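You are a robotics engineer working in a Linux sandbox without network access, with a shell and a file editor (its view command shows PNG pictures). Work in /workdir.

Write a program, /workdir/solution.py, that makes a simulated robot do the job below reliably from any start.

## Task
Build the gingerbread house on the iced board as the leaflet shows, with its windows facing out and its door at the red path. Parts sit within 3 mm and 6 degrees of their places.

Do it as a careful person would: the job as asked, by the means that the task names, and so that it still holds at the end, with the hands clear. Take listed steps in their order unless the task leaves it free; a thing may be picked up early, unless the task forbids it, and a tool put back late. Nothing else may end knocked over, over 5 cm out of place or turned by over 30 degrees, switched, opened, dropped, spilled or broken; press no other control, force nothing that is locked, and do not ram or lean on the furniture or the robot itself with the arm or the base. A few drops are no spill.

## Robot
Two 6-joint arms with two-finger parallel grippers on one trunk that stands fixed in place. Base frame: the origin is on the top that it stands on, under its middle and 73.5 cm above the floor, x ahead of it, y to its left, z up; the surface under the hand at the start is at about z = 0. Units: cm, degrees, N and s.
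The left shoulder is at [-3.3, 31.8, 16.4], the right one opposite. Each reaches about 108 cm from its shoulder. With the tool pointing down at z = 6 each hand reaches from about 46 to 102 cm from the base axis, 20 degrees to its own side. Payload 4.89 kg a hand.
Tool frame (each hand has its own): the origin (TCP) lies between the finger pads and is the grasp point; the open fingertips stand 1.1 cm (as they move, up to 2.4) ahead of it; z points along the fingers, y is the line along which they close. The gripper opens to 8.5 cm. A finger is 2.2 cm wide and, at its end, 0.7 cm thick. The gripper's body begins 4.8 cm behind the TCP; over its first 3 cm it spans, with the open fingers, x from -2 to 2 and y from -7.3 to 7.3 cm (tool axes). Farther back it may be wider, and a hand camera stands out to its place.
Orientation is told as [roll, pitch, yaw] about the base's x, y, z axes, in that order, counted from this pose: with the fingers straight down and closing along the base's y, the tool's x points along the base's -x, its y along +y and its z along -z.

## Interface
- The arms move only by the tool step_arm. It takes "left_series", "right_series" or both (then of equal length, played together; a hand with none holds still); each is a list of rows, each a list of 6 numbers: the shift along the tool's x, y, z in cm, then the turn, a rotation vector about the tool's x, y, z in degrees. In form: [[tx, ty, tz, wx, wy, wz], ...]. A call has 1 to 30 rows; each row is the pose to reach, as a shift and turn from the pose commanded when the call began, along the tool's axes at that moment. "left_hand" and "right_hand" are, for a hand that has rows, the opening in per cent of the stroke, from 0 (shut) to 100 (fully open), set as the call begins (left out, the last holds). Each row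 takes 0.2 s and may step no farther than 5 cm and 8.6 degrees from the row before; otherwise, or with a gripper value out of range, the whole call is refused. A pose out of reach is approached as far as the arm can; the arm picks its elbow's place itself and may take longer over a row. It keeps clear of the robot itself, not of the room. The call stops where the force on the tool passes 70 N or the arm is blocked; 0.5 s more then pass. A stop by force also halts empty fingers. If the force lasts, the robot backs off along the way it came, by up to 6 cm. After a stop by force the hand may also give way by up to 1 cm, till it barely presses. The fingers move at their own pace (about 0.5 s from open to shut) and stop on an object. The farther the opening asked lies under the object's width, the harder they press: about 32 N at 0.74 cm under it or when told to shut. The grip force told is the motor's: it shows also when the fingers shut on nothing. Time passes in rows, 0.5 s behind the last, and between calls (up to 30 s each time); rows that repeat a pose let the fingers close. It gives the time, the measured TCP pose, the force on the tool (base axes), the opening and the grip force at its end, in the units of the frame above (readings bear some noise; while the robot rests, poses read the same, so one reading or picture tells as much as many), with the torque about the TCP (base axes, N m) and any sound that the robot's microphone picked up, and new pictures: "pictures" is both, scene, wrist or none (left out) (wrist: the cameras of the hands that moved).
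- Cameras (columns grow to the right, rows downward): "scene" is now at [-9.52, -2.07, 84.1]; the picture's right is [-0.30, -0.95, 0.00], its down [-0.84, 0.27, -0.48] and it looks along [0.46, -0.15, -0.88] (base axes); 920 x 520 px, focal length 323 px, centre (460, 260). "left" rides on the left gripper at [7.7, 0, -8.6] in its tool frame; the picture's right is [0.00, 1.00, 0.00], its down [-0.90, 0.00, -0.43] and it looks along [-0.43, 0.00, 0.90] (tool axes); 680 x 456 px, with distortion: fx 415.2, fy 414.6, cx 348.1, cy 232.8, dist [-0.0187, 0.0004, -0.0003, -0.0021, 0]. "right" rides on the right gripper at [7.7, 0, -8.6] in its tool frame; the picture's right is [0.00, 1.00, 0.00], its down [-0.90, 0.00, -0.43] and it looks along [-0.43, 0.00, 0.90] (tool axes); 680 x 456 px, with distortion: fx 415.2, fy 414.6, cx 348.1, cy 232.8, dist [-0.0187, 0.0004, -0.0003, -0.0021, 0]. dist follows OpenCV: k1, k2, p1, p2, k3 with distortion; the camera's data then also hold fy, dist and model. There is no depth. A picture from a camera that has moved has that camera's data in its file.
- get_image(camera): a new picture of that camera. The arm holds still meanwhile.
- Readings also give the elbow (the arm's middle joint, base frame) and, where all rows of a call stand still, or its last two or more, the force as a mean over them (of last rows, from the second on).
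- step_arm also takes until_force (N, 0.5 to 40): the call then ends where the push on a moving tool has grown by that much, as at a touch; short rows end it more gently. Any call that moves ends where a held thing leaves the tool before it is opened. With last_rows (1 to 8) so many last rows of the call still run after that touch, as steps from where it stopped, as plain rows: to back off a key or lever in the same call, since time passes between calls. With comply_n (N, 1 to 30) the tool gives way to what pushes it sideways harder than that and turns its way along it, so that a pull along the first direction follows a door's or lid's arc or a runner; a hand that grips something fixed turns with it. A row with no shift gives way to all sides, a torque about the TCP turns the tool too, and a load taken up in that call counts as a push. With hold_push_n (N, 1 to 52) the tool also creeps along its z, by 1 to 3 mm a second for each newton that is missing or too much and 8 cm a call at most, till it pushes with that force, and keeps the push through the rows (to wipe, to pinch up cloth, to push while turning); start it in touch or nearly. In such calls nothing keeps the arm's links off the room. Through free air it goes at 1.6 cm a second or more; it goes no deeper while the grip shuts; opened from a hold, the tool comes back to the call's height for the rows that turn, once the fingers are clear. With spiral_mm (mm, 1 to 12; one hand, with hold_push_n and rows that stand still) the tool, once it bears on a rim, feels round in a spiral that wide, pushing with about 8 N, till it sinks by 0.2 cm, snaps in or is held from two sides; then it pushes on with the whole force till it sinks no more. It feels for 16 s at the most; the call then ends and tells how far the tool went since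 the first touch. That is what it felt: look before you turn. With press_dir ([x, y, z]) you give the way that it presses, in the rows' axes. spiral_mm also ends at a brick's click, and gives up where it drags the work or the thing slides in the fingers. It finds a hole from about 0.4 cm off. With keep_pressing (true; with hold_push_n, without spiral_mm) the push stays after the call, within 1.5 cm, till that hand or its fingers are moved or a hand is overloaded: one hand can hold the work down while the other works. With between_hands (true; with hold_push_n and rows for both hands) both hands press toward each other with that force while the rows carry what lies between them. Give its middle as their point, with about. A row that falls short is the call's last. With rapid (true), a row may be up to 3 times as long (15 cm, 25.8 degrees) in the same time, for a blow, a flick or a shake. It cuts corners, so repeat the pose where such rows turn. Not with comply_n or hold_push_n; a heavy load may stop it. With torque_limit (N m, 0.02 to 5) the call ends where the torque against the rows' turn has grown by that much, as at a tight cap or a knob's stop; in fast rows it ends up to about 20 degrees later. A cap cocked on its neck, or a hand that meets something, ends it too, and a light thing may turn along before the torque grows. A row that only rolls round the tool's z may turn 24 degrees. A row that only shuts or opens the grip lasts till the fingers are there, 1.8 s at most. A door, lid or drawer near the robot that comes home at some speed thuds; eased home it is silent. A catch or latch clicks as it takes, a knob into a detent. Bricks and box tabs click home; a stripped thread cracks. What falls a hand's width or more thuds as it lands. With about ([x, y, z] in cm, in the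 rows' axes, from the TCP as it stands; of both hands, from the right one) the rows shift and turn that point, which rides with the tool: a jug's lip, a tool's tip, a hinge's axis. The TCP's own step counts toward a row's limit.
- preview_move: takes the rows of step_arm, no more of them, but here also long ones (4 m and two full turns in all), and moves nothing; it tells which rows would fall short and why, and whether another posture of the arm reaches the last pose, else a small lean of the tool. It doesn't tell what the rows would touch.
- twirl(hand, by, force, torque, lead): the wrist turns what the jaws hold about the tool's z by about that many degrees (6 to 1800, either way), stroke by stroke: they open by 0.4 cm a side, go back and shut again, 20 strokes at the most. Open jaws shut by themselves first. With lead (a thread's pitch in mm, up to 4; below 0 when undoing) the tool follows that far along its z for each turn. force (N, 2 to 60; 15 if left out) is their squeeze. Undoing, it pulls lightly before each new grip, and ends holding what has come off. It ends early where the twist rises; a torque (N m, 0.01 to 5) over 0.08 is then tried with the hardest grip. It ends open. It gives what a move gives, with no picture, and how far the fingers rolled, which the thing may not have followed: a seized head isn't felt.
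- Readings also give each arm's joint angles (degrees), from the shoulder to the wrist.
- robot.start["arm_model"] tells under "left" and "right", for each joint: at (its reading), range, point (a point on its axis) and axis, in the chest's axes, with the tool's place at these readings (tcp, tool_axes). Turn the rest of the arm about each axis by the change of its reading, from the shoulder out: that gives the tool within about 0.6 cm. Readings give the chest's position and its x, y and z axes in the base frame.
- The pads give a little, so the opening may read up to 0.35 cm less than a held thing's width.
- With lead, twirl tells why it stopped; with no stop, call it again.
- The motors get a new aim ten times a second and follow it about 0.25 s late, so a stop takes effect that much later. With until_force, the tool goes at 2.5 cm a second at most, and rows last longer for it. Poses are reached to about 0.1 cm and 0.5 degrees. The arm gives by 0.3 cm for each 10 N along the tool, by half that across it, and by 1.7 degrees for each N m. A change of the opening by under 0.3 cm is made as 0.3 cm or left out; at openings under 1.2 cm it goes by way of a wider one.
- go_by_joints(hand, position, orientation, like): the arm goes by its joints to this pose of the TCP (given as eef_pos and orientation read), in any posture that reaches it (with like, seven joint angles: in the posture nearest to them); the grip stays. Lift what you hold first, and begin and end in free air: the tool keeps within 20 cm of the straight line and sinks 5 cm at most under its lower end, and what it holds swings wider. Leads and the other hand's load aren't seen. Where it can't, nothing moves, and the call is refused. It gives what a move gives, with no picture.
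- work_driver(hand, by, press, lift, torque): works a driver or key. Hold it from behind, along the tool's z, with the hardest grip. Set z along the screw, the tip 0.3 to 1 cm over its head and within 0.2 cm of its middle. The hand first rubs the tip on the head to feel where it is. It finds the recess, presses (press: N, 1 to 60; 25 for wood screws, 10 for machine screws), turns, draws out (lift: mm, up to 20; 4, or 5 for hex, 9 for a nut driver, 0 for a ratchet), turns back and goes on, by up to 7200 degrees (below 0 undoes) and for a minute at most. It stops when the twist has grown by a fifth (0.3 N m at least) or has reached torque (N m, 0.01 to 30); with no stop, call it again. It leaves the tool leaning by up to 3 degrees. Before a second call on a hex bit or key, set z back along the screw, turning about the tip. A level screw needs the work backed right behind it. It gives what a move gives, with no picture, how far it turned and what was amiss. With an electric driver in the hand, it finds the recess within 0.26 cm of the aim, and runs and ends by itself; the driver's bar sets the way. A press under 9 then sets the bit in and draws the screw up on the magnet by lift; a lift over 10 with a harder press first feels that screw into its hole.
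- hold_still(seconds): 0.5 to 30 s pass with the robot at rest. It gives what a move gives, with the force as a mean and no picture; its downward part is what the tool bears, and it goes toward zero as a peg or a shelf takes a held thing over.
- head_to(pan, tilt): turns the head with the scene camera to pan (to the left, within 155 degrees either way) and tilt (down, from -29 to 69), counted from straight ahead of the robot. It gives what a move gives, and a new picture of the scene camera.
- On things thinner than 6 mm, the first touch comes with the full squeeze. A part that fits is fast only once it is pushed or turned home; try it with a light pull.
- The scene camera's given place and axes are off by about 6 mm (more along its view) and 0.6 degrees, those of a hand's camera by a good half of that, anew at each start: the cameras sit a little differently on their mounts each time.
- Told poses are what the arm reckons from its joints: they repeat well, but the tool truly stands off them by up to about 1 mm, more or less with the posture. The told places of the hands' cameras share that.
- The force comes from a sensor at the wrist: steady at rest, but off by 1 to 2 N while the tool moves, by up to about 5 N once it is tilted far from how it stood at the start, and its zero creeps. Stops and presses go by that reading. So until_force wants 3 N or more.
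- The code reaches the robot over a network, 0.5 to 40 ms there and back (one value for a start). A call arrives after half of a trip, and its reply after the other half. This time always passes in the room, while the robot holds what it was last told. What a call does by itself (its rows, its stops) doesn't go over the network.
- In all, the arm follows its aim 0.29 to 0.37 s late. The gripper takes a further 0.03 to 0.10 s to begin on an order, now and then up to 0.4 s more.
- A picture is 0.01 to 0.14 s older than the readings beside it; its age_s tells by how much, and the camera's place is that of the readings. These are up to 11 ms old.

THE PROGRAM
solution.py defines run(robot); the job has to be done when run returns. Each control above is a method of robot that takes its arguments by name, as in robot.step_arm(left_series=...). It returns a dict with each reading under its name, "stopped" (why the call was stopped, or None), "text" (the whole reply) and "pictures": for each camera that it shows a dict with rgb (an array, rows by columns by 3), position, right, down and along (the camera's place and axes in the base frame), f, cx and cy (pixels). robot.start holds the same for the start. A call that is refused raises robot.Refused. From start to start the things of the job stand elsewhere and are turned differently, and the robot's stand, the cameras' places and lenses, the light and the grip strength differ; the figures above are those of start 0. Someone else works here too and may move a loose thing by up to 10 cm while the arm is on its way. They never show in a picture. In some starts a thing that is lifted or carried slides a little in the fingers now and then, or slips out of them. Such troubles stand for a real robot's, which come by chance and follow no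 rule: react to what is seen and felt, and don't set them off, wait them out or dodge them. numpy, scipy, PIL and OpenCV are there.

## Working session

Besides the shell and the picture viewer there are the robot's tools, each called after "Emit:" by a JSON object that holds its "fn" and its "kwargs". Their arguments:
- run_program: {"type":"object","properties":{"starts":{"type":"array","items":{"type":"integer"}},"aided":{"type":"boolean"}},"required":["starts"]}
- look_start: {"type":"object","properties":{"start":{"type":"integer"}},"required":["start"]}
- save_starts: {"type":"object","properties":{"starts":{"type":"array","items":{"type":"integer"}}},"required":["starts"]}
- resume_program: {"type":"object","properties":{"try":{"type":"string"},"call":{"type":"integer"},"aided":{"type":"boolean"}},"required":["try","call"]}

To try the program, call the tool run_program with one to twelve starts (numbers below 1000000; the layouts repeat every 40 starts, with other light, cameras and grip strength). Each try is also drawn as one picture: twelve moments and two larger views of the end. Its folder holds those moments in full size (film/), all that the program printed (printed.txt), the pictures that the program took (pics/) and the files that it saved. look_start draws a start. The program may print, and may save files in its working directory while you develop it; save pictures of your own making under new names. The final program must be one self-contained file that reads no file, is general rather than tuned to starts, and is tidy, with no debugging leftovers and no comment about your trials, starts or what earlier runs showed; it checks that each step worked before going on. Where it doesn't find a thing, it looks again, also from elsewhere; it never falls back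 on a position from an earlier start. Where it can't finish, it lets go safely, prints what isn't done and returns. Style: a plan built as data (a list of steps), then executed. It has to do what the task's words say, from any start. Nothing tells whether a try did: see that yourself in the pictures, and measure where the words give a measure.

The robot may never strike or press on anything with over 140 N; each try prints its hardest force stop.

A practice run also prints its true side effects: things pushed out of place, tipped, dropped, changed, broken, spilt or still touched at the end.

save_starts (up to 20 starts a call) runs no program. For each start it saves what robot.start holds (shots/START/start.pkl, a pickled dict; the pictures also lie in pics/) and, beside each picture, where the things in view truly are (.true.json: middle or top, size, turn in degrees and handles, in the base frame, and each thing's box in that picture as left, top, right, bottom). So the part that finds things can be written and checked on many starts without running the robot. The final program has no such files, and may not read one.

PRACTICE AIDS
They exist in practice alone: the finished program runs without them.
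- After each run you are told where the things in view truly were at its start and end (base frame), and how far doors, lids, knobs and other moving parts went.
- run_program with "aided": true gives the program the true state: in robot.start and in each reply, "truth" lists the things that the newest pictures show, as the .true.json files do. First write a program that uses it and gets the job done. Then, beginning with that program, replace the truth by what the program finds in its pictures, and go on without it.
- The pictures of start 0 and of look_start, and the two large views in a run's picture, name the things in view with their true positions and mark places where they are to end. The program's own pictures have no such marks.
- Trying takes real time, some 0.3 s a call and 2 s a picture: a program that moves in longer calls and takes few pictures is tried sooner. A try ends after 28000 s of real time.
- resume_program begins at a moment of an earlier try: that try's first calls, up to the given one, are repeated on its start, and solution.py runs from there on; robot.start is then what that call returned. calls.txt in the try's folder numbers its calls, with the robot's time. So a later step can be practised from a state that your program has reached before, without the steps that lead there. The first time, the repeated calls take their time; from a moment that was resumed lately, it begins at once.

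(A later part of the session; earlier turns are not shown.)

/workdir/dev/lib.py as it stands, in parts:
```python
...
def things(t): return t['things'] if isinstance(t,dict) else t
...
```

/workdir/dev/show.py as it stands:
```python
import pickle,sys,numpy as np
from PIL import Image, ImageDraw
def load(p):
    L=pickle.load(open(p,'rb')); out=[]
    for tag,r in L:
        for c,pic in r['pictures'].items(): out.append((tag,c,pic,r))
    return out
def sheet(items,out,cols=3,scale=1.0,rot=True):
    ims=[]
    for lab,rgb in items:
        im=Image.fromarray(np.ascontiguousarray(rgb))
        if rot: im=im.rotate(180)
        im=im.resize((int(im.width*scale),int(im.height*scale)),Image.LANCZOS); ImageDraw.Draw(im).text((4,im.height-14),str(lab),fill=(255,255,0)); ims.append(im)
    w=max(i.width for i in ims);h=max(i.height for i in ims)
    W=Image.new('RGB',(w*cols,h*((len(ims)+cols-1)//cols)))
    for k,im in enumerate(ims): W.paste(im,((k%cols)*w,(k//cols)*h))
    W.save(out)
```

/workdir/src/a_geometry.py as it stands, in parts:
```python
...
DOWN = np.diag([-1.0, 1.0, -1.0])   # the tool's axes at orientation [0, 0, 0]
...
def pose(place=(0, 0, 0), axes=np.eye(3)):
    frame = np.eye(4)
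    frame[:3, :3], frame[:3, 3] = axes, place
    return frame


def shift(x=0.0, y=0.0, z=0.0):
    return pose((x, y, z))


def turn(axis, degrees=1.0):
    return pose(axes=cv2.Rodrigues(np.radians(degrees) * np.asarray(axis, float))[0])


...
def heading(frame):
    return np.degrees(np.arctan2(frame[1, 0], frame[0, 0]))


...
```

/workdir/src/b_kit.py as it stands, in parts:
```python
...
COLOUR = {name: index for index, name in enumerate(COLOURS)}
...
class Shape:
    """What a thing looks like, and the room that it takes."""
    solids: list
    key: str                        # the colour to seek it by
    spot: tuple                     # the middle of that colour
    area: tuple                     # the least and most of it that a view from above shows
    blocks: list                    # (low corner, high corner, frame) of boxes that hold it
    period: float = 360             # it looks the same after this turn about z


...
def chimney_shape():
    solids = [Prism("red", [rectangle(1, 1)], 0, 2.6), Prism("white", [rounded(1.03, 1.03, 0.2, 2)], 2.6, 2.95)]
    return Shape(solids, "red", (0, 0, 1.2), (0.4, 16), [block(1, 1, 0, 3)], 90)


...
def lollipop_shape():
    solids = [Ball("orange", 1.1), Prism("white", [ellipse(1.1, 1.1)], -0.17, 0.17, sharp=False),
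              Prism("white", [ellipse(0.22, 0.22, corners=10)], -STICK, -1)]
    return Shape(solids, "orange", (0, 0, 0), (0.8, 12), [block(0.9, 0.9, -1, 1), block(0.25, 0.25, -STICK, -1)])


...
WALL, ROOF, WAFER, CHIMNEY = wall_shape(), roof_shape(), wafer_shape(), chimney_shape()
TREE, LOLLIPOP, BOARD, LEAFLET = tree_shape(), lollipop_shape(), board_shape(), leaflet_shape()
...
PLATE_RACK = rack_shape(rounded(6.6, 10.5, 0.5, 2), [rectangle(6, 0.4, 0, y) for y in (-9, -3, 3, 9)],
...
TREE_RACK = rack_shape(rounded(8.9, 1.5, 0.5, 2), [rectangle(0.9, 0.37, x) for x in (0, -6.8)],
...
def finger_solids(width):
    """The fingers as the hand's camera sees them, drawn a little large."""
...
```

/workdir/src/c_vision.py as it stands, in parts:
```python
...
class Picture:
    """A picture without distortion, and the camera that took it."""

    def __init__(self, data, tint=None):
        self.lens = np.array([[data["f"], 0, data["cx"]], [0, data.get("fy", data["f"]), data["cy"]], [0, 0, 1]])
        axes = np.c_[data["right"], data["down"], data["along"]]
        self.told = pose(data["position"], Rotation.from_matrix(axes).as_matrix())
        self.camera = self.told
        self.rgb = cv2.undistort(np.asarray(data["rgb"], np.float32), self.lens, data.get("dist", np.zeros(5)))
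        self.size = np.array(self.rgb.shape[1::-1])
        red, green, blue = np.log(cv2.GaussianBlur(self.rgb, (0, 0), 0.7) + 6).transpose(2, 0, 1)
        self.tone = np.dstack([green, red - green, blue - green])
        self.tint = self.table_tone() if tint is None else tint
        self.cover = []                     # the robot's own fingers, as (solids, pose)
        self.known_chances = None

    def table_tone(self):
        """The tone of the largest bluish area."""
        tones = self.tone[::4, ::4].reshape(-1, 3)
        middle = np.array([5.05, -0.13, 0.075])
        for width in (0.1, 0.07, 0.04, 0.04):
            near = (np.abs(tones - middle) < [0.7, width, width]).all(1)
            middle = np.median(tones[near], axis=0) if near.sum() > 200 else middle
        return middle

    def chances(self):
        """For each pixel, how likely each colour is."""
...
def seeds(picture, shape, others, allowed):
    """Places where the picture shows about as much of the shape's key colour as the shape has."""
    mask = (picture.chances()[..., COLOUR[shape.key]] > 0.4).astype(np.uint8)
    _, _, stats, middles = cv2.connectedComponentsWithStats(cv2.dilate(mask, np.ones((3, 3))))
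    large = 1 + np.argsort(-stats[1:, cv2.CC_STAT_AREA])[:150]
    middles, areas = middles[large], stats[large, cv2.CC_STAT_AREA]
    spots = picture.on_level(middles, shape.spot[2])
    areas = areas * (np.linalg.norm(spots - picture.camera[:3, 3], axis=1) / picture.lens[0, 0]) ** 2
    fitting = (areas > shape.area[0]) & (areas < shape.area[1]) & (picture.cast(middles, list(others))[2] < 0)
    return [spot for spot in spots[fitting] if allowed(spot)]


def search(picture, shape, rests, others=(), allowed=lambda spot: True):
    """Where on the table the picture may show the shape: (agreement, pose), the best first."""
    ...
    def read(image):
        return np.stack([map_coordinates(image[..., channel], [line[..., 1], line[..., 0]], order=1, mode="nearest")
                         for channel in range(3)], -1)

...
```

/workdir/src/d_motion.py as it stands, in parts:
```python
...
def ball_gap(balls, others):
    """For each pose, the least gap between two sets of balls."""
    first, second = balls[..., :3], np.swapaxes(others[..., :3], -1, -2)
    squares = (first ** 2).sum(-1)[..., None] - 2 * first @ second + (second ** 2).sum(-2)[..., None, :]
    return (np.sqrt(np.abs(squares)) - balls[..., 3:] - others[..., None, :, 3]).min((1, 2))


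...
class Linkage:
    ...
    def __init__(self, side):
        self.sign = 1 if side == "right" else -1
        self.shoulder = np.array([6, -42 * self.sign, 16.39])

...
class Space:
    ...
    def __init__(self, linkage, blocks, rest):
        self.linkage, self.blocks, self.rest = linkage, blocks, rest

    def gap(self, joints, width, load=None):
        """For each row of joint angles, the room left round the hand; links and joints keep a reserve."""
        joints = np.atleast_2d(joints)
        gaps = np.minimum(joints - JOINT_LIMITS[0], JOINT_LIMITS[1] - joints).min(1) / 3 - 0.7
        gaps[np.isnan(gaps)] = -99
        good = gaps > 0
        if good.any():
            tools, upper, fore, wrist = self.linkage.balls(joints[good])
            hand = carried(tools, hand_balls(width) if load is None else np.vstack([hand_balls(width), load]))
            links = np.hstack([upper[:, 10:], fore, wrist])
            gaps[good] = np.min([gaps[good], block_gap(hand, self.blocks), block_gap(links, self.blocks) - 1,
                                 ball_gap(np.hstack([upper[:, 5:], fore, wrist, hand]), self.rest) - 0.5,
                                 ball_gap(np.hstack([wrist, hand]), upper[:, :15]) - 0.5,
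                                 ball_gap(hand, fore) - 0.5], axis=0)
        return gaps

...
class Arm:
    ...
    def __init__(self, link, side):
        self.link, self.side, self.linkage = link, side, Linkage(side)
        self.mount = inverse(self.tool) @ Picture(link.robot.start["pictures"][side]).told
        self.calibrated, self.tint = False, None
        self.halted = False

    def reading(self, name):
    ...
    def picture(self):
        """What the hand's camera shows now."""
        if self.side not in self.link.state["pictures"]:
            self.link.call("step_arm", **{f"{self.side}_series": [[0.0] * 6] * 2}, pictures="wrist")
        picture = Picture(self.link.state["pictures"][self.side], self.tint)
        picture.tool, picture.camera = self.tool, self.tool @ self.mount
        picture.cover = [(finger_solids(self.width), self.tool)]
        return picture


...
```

```bash
cd /workdir; python3 - <<'E'
p='src/d_motion.py'; s=open(p).read()
s=s.replace("self.rest) - 0.5,","self.rest) - 1.4,").replace("upper[:, :15]) - 0.5,","upper[:, :15]) - 2.3,").replace("ball_gap(hand, fore) - 0.5]","ball_gap(hand, fore) - 2.3]")
s=s.replace('''        self.calibrated, self.tint = False, None
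        self.halted = False
''','''        self.calibrated = False
        self.table = (0, None)              # the most table that a picture has shown, and its tone
''')
s=s.replace('''        picture = Picture(self.link.state["pictures"][self.side], self.tint)
        picture.tool, picture.camera = self.tool, self.tool @ self.mount
''','''        picture = Picture(self.link.state["pictures"][self.side])
        self.table = max((picture.table, picture.tint), self.table, key=lambda seen: seen[0])
        picture.tool, picture.camera, picture.tint = self.tool, self.tool @ self.mount, self.table[1]
''').replace('["pictures"][side]).told','["pictures"][side]).camera')
open(p,'w').write(s)
p='src/c_vision.py'; s=open(p).read()
s=s.replace("def __init__(self, data, tint=None):","def __init__(self, data):").replace('''        self.told = pose(data["position"], Rotation.from_matrix(axes).as_matrix())
        self.camera = self.told
''','''        self.camera = pose(data["position"], Rotation.from_matrix(axes).as_matrix())
''').replace("self.tint = self.table_tone() if tint is None else tint","self.table, self.tint = self.table_tone()").replace('"""The tone of the largest bluish area."""','"""The size and the tone of the largest bluish area."""').replace("        return middle\n\n    def chances","        return near.sum(), middle\n\n    def chances")
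s=s.replace('''    mask = (picture.chances()[..., COLOUR[shape.key]] > 0.4).astype(np.uint8)
''','''    mask = (picture.chances()[..., [COLOUR[name] for name in shape.key.split()]].sum(2) > 0.4).astype(np.uint8)
''')
open(p,'w').write(s)
p='src/b_kit.py'; s=open(p).read()
s=s.replace('"red", (0, 0, 1.2), (0.4, 16)','"red pink", (0, 0, 1.2), (0.4, 16)').replace('"orange", (0, 0, 0), (0.8, 12)','"orange brown", (0, 0, 0), (0.8, 12)').replace("# the colour to seek it by","# the colours to seek it by").replace("# the middle of that colour","# the middle of those colours").replace("the least and most of it that","the least and most of them that")
open(p,'w').write(s)
E
cat > /tmp/r.py <<'E'
exec(open('/workdir/dev/lib.py').read())
I=[np.eye(4)]
def err(T,ts):
    if not ts: return '   ?'
    d=[(np.hypot(*(T[:2,3]-t[:2])),(heading(T)-t[2]+180)%360-180) for t in map(np.array,ts)]; e=min(d); return '%.1f/%.0f'%e
for f in sorted(glob.glob('runs/00[679]*/log.pkl'))[::2]:
    L=load(f); tr={}
    for d in L[:6]:
        for t in things(d[3]['truth']): tr.setdefault(t['name'],set()).add((*t['centre'][:2],t['yaw']))
    w=min(tr['gingerbread wall']); tr['rack']=[(w[0]+9,w[1],-90)]; tr['trees']=[(w[0]+20,w[1]-47,-90)]
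    for d in [d for d in L if d[0]=='scene'][:1]+[d for d in L if d[0]=='survey'][:1]:
        p=Picture(d[2]); out=[]; t0=time.time()
        if d[1]!='scene': p.cover=[(finger_solids(8.5),pose(d[3][d[1]+'_eef_pos'],Rotation.from_euler('xyz',d[3][d[1]+'_orientation'],degrees=True).as_matrix()@DOWN))]
        b=np.array(list(tr['iced stone board'])[0])
        for n,sh in (('iced stone board',BOARD),('rack',PLATE_RACK),('trees',TREE_RACK),('gingerbread roof',ROOF),('pink ridge wafer',WAFER),('red chimney',CHIMNEY),('orange lollipop',LOLLIPOP)):
            t1=time.time(); r=search(p,sh,[shift(z=1.1)@turn(X,95)] if sh is LOLLIPOP else I,allowed=lambda s:-5<s[0]<66 and abs(s[1]-b[1]+5)<45)
            seen=[]
            for m,T in r:
                if all(np.linalg.norm(T[:3,3]-U[:3,3])>4 for _,U in seen): seen.append((m,T))
            out.append(n[-6:]+'[%.0fs] '%(time.time()-t1)+' '.join('%.2f:%s'%(m,err(T,tr.get(n))) for m,T in seen[:3 if sh is ROOF else 2]))
        print(f[9:17],d[0],' | '.join(out),flush=True)
E
OMP_NUM_THREADS=1 python3 /tmp/r.py
```

```text
start1/l scene  board[0s] 0.67:1.0/-2 | rack[1s] 0.64:1.1/179 0.54:5.2/178 | trees[1s] 0.62:1.2/1 0.51:37.3/35 | d roof[1s] 0.63:0.9/0 0.62:1.1/-3 0.43:14.8/-28 |  wafer[0s] 0.73:1.3/0 0.26:10.9/-47 | himney[0s] 0.69:1.1/-11 0.25:41.7/-8 | llipop[1s] 0.53:2.5/2 0.42:26.0/-156
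start1/l survey  board[0s] 0.72:0.3/-0 0.49:45.1/102 | rack[1s] 0.68:0.6/-1 0.56:6.2/179 | trees[0s] 0.54:6.6/-180 0.49:36.5/117 | d roof[1s] 0.68:0.4/0 0.60:0.4/-6 0.41:13.7/84 |  wafer[0s] 0.73:0.3/-1 0.13:44.4/-87 | himney[0s] 0.76:0.3/2 0.41:10.2/36 | llipop[1s] 0.55:1.3/0 0.38:25.4/71
start15/ scene  board[0s] 0.63:1.3/1 | rack[1s] 0.61:1.2/-180 0.53:4.9/-180 | trees[0s] 0.61:1.5/1 0.50:33.4/35 | d roof[1s] 0.65:0.8/1 0.60:1.1/7 0.40:17.1/35 |  wafer[0s] 0.74:0.9/-3 0.28:16.9/-38 | himney[0s] 0.71:1.3/97 0.26:4.6/59 | llipop[1s] 0.58:1.7/6 0.43:31.5/-8
start15/ survey  board[0s] 0.67:0.4/0 | rack[1s] 0.65:0.8/-178 0.56:6.2/-180 | trees[0s] 0.49:15.5/-70 0.45:30.1/28 | d roof[1s] 0.72:0.2/-1 0.66:0.4/0 0.45:14.2/49 |  wafer[0s] 0.76:0.4/2 | himney[0s] 0.39:24.8/121 0.29:40.7/119 | llipop[0s] 0.62:1.8/6 0.32:29.6/77
start26/ scene  board[0s] 0.66:0.7/0 | rack[1s] 0.62:0.5/0 0.53:6.2/179 | trees[0s] 0.59:0.4/-0 0.46:30.1/-161 | d roof[1s] 0.60:0.3/7 0.57:0.4/6 0.42:14.6/12 |  wafer[0s] 0.76:0.5/0 0.26:10.9/9 | himney[0s] 0.72:0.4/73 0.26:45.6/35 | llipop[1s] 0.56:1.6/9 0.44:21.4/-3
start26/ survey  board[0s] 0.70:0.4/1 | rack[1s] 0.67:0.7/0 0.56:6.5/-179 | trees[0s] 0.54:14.0/-86 0.46:30.0/-165 | d roof[1s] 0.68:0.7/2 0.64:0.8/-1 0.39:11.5/22 |  wafer[0s] 0.75:0.8/0 0.14:46.9/-31 | himney[0s] 0.69:0.7/97 0.38:13.4/80 | llipop[0s] 0.60:2.2/4 0.28:23.6/-39
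start21/ scene  board[0s] 0.66:0.9/-2 | rack[1s] 0.61:0.9/178 0.39:34.7/123 | trees[1s] 0.58:0.7/0 0.48:32.4/34 | d roof[1s] 0.63:0.6/-0 0.52:0.7/-1 0.42:10.5/-17 |  wafer[0s] 0.72:0.6/176 0.26:10.5/-152 | himney[0s] 0.67:0.9/11 0.24:24.1/49 | llipop[0s] 0.41:27.8/-172 0.41:27.8/-82
start21/ survey  board[0s] 0.67:0.5/1 | rack[1s] 0.64:0.3/180 0.56:6.2/180 | trees[0s] 0.47:31.3/8 0.35:7.7/119 | d roof[0s] 0.69:0.6/-2 0.33:15.9/-126 0.26:45.1/-35 |  wafer[0s] 0.73:0.5/179 0.13:47.3/-172 | himney[0s] 0.67:0.5/7 0.38:25.2/26 | llipop[0s] 0.58:1.3/2 0.32:12.4/-94
start25/ scene  board[0s] 0.43:21.9/-70 | rack[1s] 0.55:1.0/-180 0.46:4.7/-179 | trees[1s] 0.63:2.1/-0 0.53:4.9/-174 | d roof[1s] 0.55:2.0/-1 0.55:1.5/1 0.39:30.0/-59 |  wafer[0s] 0.79:1.2/-180 0.50:25.5/-172 | himney[0s] 0.57:1.8/104 0.47:27.9/139 | llipop[1s] 0.44:4.0/-19 0.41:29.2/112
start25/ survey  board[0s] 0.67:0.5/1 | rack[2s] 0.69:0.6/1 0.57:6.2/-179 | trees[1s] 0.65:0.6/1 0.57:16.5/-94 | d roof[1s] 0.68:0.4/-1 0.68:0.5/-0 0.38:19.8/18 |  wafer[0s] 0.70:2.7/-178 | himney[0s] 0.76:0.5/86 0.37:27.7/129 | llipop[1s] 0.55:1.1/1 0.44:7.2/-38
start6/l scene  board[0s] 0.64:0.9/-0 | rack[1s] 0.65:0.8/-3 0.54:5.1/-178 | trees[1s] 0.60:1.0/0 0.49:29.6/-165 | d roof[1s] 0.60:0.9/-1 0.60:1.0/-2 0.42:12.6/21 |  wafer[0s] 0.82:0.9/178 0.27:16.5/138 | himney[0s] 0.76:1.0/84 0.25:52.2/60 | llipop[1s] 0.54:2.6/-3 0.43:23.0/-157
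start6/l survey  board[0s] 0.68:0.9/-0 0.66:46.0/93 | rack[2s] 0.69:1.0/1 0.58:5.2/-179 | trees[1s] 0.63:0.8/1 0.47:30.0/-170 | d roof[1s] 0.67:1.0/-0 0.63:1.1/-2 0.44:10.9/14 |  wafer[0s] 0.72:1.6/-176 | himney[0s] 0.75:0.9/90 0.29:27.2/100 | llipop[0s] 0.55:0.8/-2 0.44:21.7/-86
start11/ scene  board[0s] 0.68:1.5/-2 | rack[2s] 0.64:1.5/179 0.55:7.1/-178 | trees[1s] 0.63:1.6/-0 0.52:8.2/-180 | d roof[1s] 0.68:1.4/0 0.65:1.4/-0 0.41:12.0/63 |  wafer[0s] 0.75:1.3/0 0.29:26.9/-47 | himney[0s] 0.77:1.3/85 0.39:16.1/136 | llipop[1s] 0.56:2.2/-3 0.45:11.9/162
start11/ survey  board[0s] 0.77:0.6/-0 | rack[2s] 0.70:0.4/-1 0.57:5.8/180 | trees[1s] 0.64:0.8/-0 0.45:11.8/-27 | d roof[0s] 0.67:0.9/-0 0.28:37.0/-8 0.27:31.7/-8 |  wafer[0s] 0.57:4.3/0 | himney[0s] 0.42:17.4/83 0.32:18.8/130 | llipop[0s] 0.48:0.8/-155 0.43:10.3/-180
start31/ scene  board[0s]  | rack[1s] 0.62:0.8/178 0.54:5.2/-178 | trees[1s] 0.63:0.8/-0 0.44:5.6/180 | d roof[1s] 0.47:1.2/-177 0.41:13.6/46 0.22:39.9/-2 |  wafer[0s] 0.63:0.8/-176 0.45:38.9/-98 | himney[0s] 0.74:0.5/-98 0.29:34.0/-83 | llipop[1s] 0.53:2.1/-168 0.45:36.4/119
start31/ survey  board[0s] 0.45:6.7/101 | rack[1s] 0.67:0.2/180 0.54:5.7/-179 | trees[0s] 0.24:43.2/-170 0.19:38.0/-10 | d roof[0s] 0.27:43.5/-44 0.26:40.8/-44 |  wafer[0s]  | himney[0s] 0.25:59.8/-143 0.13:56.4/-83 | llipop[0s] 
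start9/l scene  board[0s]  | rack[1s] 0.65:1.1/-180 0.58:4.8/180 | trees[0s] 0.58:2.1/-1 0.42:5.2/180 | d roof[0s] 0.23:48.3/-58 |  wafer[0s] 0.66:6.5/-176 0.24:18.8/112 | himney[0s] 0.28:28.2/147 0.21:53.0/167 | llipop[1s] 0.46:56.8/-4 0.44:9.2/71
start9/l survey  board[0s] 0.44:26.9/-173 | rack[1s] 0.67:0.4/178 0.51:5.6/177 | trees[0s] 0.21:39.7/70 0.16:37.5/70 | d roof[0s] 0.26:43.7/62 0.26:46.4/-58 |  wafer[0s] 0.12:41.5/-148 | himney[0s] 0.22:50.4/107 0.13:52.1/167 | llipop[0s] 0.53:64.6/113
```

```bash
cd /workdir && wc -l src/*.py dev/*.py && cat src/a_geometry.py src/b_kit.py
```

```text
  136 src/a_geometry.py
  183 src/b_kit.py
  256 src/c_vision.py
  252 src/d_motion.py
   71 dev/cal0.py
   22 dev/e1.py
   78 dev/e2.py
   39 dev/e3.py
   52 dev/e4.py
   65 dev/e5.py
   33 dev/e6.py
   22 dev/geo.py
   74 dev/k0.py
   31 dev/lib.py
   10 dev/meas1.py
   39 dev/mini.py
   13 dev/mont.py
   26 dev/prev.py
   17 dev/show.py
 1419 total
"""Builds the gingerbread house on the iced board. Units: cm, degrees, N, s."""
from copy import copy
from dataclasses import dataclass, field
from itertools import product

import cv2
import numpy as np
from scipy.ndimage import map_coordinates, uniform_filter1d
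from scipy.spatial.transform import Rotation

# ------------------------------------------------------------------ geometry

X, Y, Z = np.eye(3)
DOWN = np.diag([-1.0, 1.0, -1.0])   # the tool's axes at orientation [0, 0, 0]


class Setback(Exception):
    """Something did not work out; the step may be tried again."""


def pose(place=(0, 0, 0), axes=np.eye(3)):
    frame = np.eye(4)
    frame[:3, :3], frame[:3, 3] = axes, place
    return frame


def shift(x=0.0, y=0.0, z=0.0):
    return pose((x, y, z))


def turn(axis, degrees=1.0):
    return pose(axes=cv2.Rodrigues(np.radians(degrees) * np.asarray(axis, float))[0])


def inverse(frame):
    return pose(-frame[:3, :3].T @ frame[:3, 3], frame[:3, :3].T)


def apply(frame, points):
    return np.asarray(points, float) @ frame[:3, :3].T + frame[:3, 3]


def from_row(row):
    """The pose that a shift and a rotation vector stand for."""
    return shift(*row[:3]) @ turn(row[3:6])


def to_row(frame):
    return np.r_[frame[:3, 3], Rotation.from_matrix(frame[:3, :3]).as_rotvec(degrees=True)]


def apart(first, second):
    """The distance and the angle between two poses."""
    row = to_row(inverse(first) @ second)
    return np.linalg.norm(row[:3]), np.linalg.norm(row[3:])


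def heading(frame):
    return np.degrees(np.arctan2(frame[1, 0], frame[0, 0]))


def unit(vectors):
    return vectors / np.maximum(np.linalg.norm(vectors, axis=-1, keepdims=True), 1e-12)


def rectangle(half_x, half_y, x=0.0, y=0.0):
    return np.array([[-1, -1], [1, -1], [1, 1], [-1, 1]]) * [half_x, half_y] + [x, y]


def ellipse(half_x, half_y, x=0.0, y=0.0, corners=16):
    angles = np.arange(corners) * 2 * np.pi / corners
    scale = 2 / (1 + np.cos(np.pi / corners))
    return np.c_[np.cos(angles), np.sin(angles)] * [half_x, half_y] * scale + [x, y]


def rounded(half_x, half_y, radius, steps=6):
    angles = np.radians([90 * (quarter + i / steps) for quarter in range(4) for i in range(steps + 1)])
    middles = np.repeat([[1, 1], [-1, 1], [-1, -1], [1, -1]], steps + 1, axis=0)
    return middles * [half_x - radius, half_y - radius] + radius * np.c_[np.cos(angles), np.sin(angles)]


def mirrored(half):
    """An outline from its half at x >= 0."""
    return np.array(list(half) + [(-x, y) for x, y in reversed(half) if x > 0])


class Prism:
    """An outline, with any holes, drawn out along the z axis of a frame."""

    def __init__(self, colour, loops, low, high, frame=np.eye(4), sharp=True):
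        self.colour, self.low, self.high, self.frame, self.sharp = colour, low, high, frame, sharp
        self.first = np.vstack(loops)
        self.side = np.vstack([np.roll(loop, -1, axis=0) - loop for loop in loops])
        least, most = np.r_[self.first.min(0), low], np.r_[self.first.max(0), high]
        self.middle, self.radius = (least + most) / 2, np.linalg.norm(most - least) / 2

    def hit(self, eye, rays):
        """How far each ray goes till it meets the solid."""
        caps = (np.array([[self.low], [self.high]]) - eye[2]) / (rays[:, 2] + 1e-12)
        near, far = np.maximum(caps.min(0), 0), caps.max(0)
        across = np.c_[rays[:, 1] + 1e-9, -rays[:, 0]]
        offset, slant = self.first - eye[:2], across @ -self.side.T + 1e-15
        share = across @ offset.T / slant
        reach = (offset[:, 0] * self.side[:, 1] - offset[:, 1] * self.side[:, 0]) / slant
        crossing = (share >= 0) & (share < 1) & (reach > near[:, None])
        way = np.where(crossing.sum(1) % 2, near, np.where(crossing, reach, np.inf).min(1))
        return np.where(way <= far, way, np.inf)

    def edges(self, eye, spacing):
        """Points on the solid's edges, and the edges' directions there."""
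        flat = np.c_[self.side, np.zeros(len(self.side))]
        foot, head = (np.c_[self.first, np.full(len(flat), z)] for z in (self.low, self.high))
        starts, spans = np.vstack([foot, head, foot]), np.vstack([flat, flat, head - foot])
        counts = np.ceil(np.linalg.norm(spans, axis=1) / spacing).astype(int)
        shares = np.concatenate([(np.arange(count) + 0.5) / count for count in counts])
        spans = np.repeat(spans, counts, axis=0)
        return np.repeat(starts, counts, axis=0) + shares[:, None] * spans, unit(spans)


class Ball:
    def __init__(self, colour, radius, place=(0, 0, 0), sharp=True):
        self.colour, self.radius, self.sharp = colour, radius, sharp
        self.frame, self.middle = pose(place), np.zeros(3)

    def hit(self, eye, rays):
        nearest = -rays @ eye
        room = self.radius ** 2 - eye @ eye + nearest ** 2
        return np.where(room > 0, nearest - np.sqrt(np.abs(room)), np.inf)

    def edges(self, eye, spacing):
        """Points on the ball's rim as the eye sees it, and the rim's directions there."""
        toward, lean = unit(eye), self.radius / np.linalg.norm(eye)
        side = unit(np.cross(toward, [0.3, 0.5, 0.8]))
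        angles = np.arange(0, 2 * np.pi, spacing / self.radius)[:, None]
        outward = np.cos(angles) * side + np.sin(angles) * np.cross(toward, side)
        return self.radius * (outward * np.sqrt(1 - lean ** 2) + toward * lean), np.cross(toward, outward)


# ------------------------------------------------------------------- the kit

# Each colour's brightness, redness and blueness: logarithms, counted from the table's.
COLOURS = {
    "table": (-0.15, 0, 0), "white": (0.2, 0.15, -0.135), "dark": (-0.95, 0.07, -0.05),
    "brown": (-0.7, 0.55, -0.51), "wood": (-0.2, 0.31, -0.36), "pink": (-0.25, 0.52, 0.04),
    "red": (-1.15, 0.85, -0.08), "green": (-0.45, -0.38, -0.66), "orange": (-0.15, 0.65, -1.0),
    "yellow": (-0.35, 0.38, -0.95),
}
COLOUR = {name: index for index, name in enumerate(COLOURS)}

UPRIGHT = turn(X, 90)               # stands an outline on its foot, its face toward -y
SLOPE = 40.0                        # of the roof
APEX = 5.0 + 5.4 * np.tan(np.radians(SLOPE))
FLOOR = 1.2                         # height of the grooves' floor
TAB = 4.08                          # from a gable's apex to the middle of its tabs
KNOB = -0.31                        # from a roof's middle to its holes and knob, toward the eave
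STICK = 4.3                         # from the lollipop's middle to its tip


@dataclass(eq=False)
class Shape:
    """What a thing looks like, and the room that it takes."""
    solids: list
    key: str                        # the colours to seek it by
    spot: tuple                     # the middle of those colours
    area: tuple                     # the least and most of them that a view from above shows
    blocks: list                    # (low corner, high corner, frame) of boxes that hold it
    period: float = 360             # it looks the same after this turn about z


def block(half_x, half_y, low, high, x=0.0, y=0.0, frame=np.eye(4)):
    return np.array([x - half_x, y - half_y, low]), np.array([x + half_x, y + half_y, high]), frame


def plate(colour, loops, half=0.3, sharp=True):
    return Prism(colour, loops, -half, half, UPRIGHT, sharp)


def icing(colour, outline, height=0.04):
    """A picture on the face of an upright plate."""
    return Prism(colour, [outline], 0.3, 0.3 + height, UPRIGHT, sharp=False)


def window(half, x, z):
    return [icing("white", rectangle(half, half, x, z), 0.06),
            icing("yellow", rectangle(half - 0.17, half - 0.17, x, z), 0.07)]


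def ribbon(points, half):
    points = np.asarray(points, float)
    along = unit(np.gradient(points, axis=0))
    return np.vstack([points + along[:, ::-1] * [half, -half], (points - along[:, ::-1] * [half, -half])[::-1]])


def slope_frame(side):
    """On a gable's slope at its tab: x down the slope, z out of it."""
    return turn(Z, 90 - 90 * side) @ shift(z=APEX) @ turn(Y, SLOPE) @ shift(x=TAB)


def wall_shape():
    outline = mirrored([(5.8, 0), (5.8, 6), (4.5, 6), (4.35, 5.7), (4.35, 2.77), (3.65, 2.77),
                        (3.65, 5.7), (3.5, 6)])
    solids = [plate("brown", [outline]), icing("white", rectangle(3.25, 0.15, 0, 1.3), 0.1),
              *window(0.97, -1.7, 3.25), *window(0.97, 1.7, 3.25)]
    return Shape(solids, "brown", (0, 0, 3), (5, 150), [block(5.8, 0.3, 0, 6)])


def gable_shape(height, front):
    tab = apply(slope_frame(1), [(0.6, 0, 0), (0.6, 0, 0.75), (0.37, 0, 1), (-0.37, 0, 1),
                                 (-0.6, 0, 0.75), (-0.6, 0, 0)])[:, ::2]
    outline = mirrored([(3.1, 0), (3.25, 0.35), (3.25, 2.8), (3.95, 2.8), (3.95, 0.35), (4.1, 0), (5.4, 0),
                        (5.4, 5), *map(tuple, tab), (0.3, APEX - 0.25), (0.3, height - 0.2), (0.15, height)])
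    trim = icing("white", ribbon([(-4.1, 5), (0, 8.5), (4.1, 5)], 0.2), 0.1)
    blocks = [block(5.4, 0.3, 0, 5), block(0.3, 0.3, 5, height)]
    for side in (1, -1):
        blocks += [block(3.5, 0.3, -4, 0, -0.55, frame=slope_frame(side)),
                   block(0.6, 0.3, 0, 1, frame=slope_frame(side))]
    return Shape([plate("brown", [outline]), trim, *front], "brown", (0, 0, 4), (5, 200), blocks)


def roof_shape():
    holes = [rectangle(0.68, 0.41, KNOB, y) for y in (-4, 4)]
    along = np.linspace(-5.45, 5.45, 25)
    wave = 0.7 * np.abs(np.sin(along * np.pi / 1.817))
    solids = [Prism("brown", [rectangle(3.4, 5.78), *holes], 0, 0.6),
              Prism("green", [ellipse(0.78, 0.78, KNOB, corners=10)], 0.6, 1.6, sharp=False),
              Ball("green", 0.74, (KNOB, 0, 1.5), sharp=False)]
    solids += [Prism("white", [ribbon(np.c_[x + wave, along], 0.09)], 0.6, 0.74, sharp=False)
               for x in (-2.66, 0.94, 2.34)]
    blocks = [block(3.4, 5.8, 0, 0.6), block(0.8, 0.8, 0.6, 2.2, KNOB)]
    return Shape(solids, "green", (KNOB, 0, 1.5), (0.8, 9), blocks)


def wafer_shape():
    solids = [Prism("pink", [rectangle(1.1, 5.6), rectangle(0.4, 0.4, 0, 4), rectangle(0.4, 0.4, 0, -4)], 0, 1.5)]
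    solids += [Ball("white", 0.22, (0, 0.8 * i, 1.5), sharp=False) for i in range(-3, 4)]
    return Shape(solids, "pink", (0, 0, 1), (6, 70), [block(1.1, 5.6, 0, 1.5)], 180)


def chimney_shape():
    solids = [Prism("red", [rectangle(1, 1)], 0, 2.6), Prism("white", [rounded(1.03, 1.03, 0.2, 2)], 2.6, 2.95)]
    return Shape(solids, "red pink", (0, 0, 1.2), (0.4, 16), [block(1, 1, 0, 3)], 90)


def tree_shape():
    crown = [(2.1, 1.35), (1.05, 3.15), (1.65, 3.15), (0.62, 4.8), (1.2, 4.8), (0, 6.6)]
    needles = mirrored([(0.92 * x, 3.4 + 0.95 * (z - 3.4)) for x, z in crown])
    solids = [plate("brown", [mirrored([(0.8, 0), (0.8, 1.35), *crown])]), plate("green", [needles], 0.33, False)]
    blocks = [block(2.1, 0.3, 1.35, 3.5), block(1.3, 0.3, 0, 6.6)]
    return Shape(solids, "green", (0, 0, 3.3), (1, 25), blocks, 180)


def lollipop_shape():
    solids = [Ball("orange", 1.1), Prism("white", [ellipse(1.1, 1.1)], -0.17, 0.17, sharp=False),
              Prism("white", [ellipse(0.22, 0.22, corners=10)], -STICK, -1)]
    return Shape(solids, "orange brown", (0, 0, 0), (0.8, 12), [block(0.9, 0.9, -1, 1), block(0.25, 0.25, -STICK, -1)])


def board_shape():
    half = 0.37
    quarter = [(3.6 - half, 4 + half), (3.6 - half, 5.845), (3.6 + half, 5.845), (3.6 + half, 4 + half),
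               (5.5, 4 + half), (5.5, 4 - half), (3.6 + half, 4 - half)]
    grooves = mirrored(quarter + [(x, -y) for x, y in reversed(quarter)])
    holes = [grooves, rectangle(3.6 - half, 4 - half), rectangle(0.855, half, -9, -4.5),
             rectangle(0.855, half, 9, 3), ellipse(0.26, 0.26, 8.5, -5.8, 8)]
    solids = [Prism("dark", [rectangle(12.5, 9)], 0, FLOOR, sharp=False),
              Prism("white", [rounded(11.8, 8.3, 2), *holes], FLOOR, 2)]
    solids += [Prism("red", [ellipse(0.81, 0.455, x, y)], 2, 2.06)
               for x, y in ((0, -5.2), (-0.3, -6.4), (0.2, -7.6))]
    return Shape(solids, "white", (0, 0, 2), (100, 600), [block(12.5, 9, 0, 2)])


def leaflet_shape():
    lean = shift(y=-9.65) @ turn(X, -27)
    solids = [Prism("white", [rectangle(21, 0.15, 0, 0.15)], 0, 29.7, lean)]
    blocks = [block(21, 0.3, 0, 29.7, y=0.3, frame=lean), block(21, 9.65, 0, 0.4),
              block(21, 5, 0, 18, y=4.65), block(21, 7, 0, 9, y=2.65)]
    return Shape(solids, "white", tuple(apply(lean, (0, 0, 14))), (150, 2000), blocks)


def rack_shape(outline, holes, contents, key, spot, area):
    """A wooden rack as it looks with its parts in it."""
    solids = [Prism("wood", [outline, *holes], 0.4, 1.6), Prism("wood", [outline], 0, 0.4)]
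    for shape, place in contents:
        for solid in shape.solids:
            solids.append(copy(solid))
            solids[-1].frame = place @ solid.frame
    return Shape(solids, key, spot, area, [block(*outline.max(0), 0, 1.6)])


WALL, ROOF, WAFER, CHIMNEY = wall_shape(), roof_shape(), wafer_shape(), chimney_shape()
TREE, LOLLIPOP, BOARD, LEAFLET = tree_shape(), lollipop_shape(), board_shape(), leaflet_shape()
ARCH = mirrored([(1, 0), (1, 0.68), (0.85, 0.85), (0.5, 0.97), (0, 1)])
DOOR_GABLE = gable_shape(11.0, [icing("white", ARCH * [1.42, 3.9] + [0, 0.85], 0.06),
                                icing("red", ARCH * [1.22, 3.72] + [0, 0.85], 0.07),
                                icing("white", ellipse(0.6, 0.6, 0, 6.3, 8), 0.06)])
WINDOW_GABLE = gable_shape(12.3, window(1.5, 0, 4.15))
PLATE_SLOTS = [(shape, shift(0, y, 0.4)) for shape, y in zip((WALL, WALL, DOOR_GABLE, WINDOW_GABLE), (-9, -3, 3, 9))]
TREE_SLOTS = [(TREE, shift(x, 0, 0.4)) for x in (0, -6.8)]
PLATE_RACK = rack_shape(rounded(6.6, 10.5, 0.5, 2), [rectangle(6, 0.4, 0, y) for y in (-9, -3, 3, 9)],
                        PLATE_SLOTS, "brown", (0, 1, 4), (15, 400))
TREE_RACK = rack_shape(rounded(8.9, 1.5, 0.5, 2), [rectangle(0.9, 0.37, x) for x in (0, -6.8)],
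                       TREE_SLOTS, "green", (0, 0, 3.7), (1, 25))


def finger_solids(width):
    """The fingers as the hand's camera sees them, drawn a little large."""
    tip, pad = fingertip(width) + 0.25, width / 2
    outline = np.array([(pad - 0.05, tip), (pad + 1, tip), (pad + 1.7, tip - 0.6), (pad + 1.7, tip - 4),
                        (pad + 3.8, tip - 4.2), (8, -8), (pad - 0.05, -8)])
    knuckle = np.array([(pad + 0.1, tip - 4), (pad + 3.8, tip - 4.2), (8, -8), (0, -8), (0, -5),
                        (min(pad, 1.5), -5)])
    sideways = pose(axes=np.c_[Y, Z, X])
    return [Prism(None, [loop * [side, 1]], -half, half, sideways)
            for side in (1, -1) for loop, half in ((outline, 1.3), (knuckle, 2.0))]


def fingertip(width):
    """How far the fingertips stand ahead of the TCP at this opening."""
    return np.interp(width, [0, 2.1, 4.2, 6.4, 8.5], [2.45, 2.45, 2.25, 1.85, 1.15])
```

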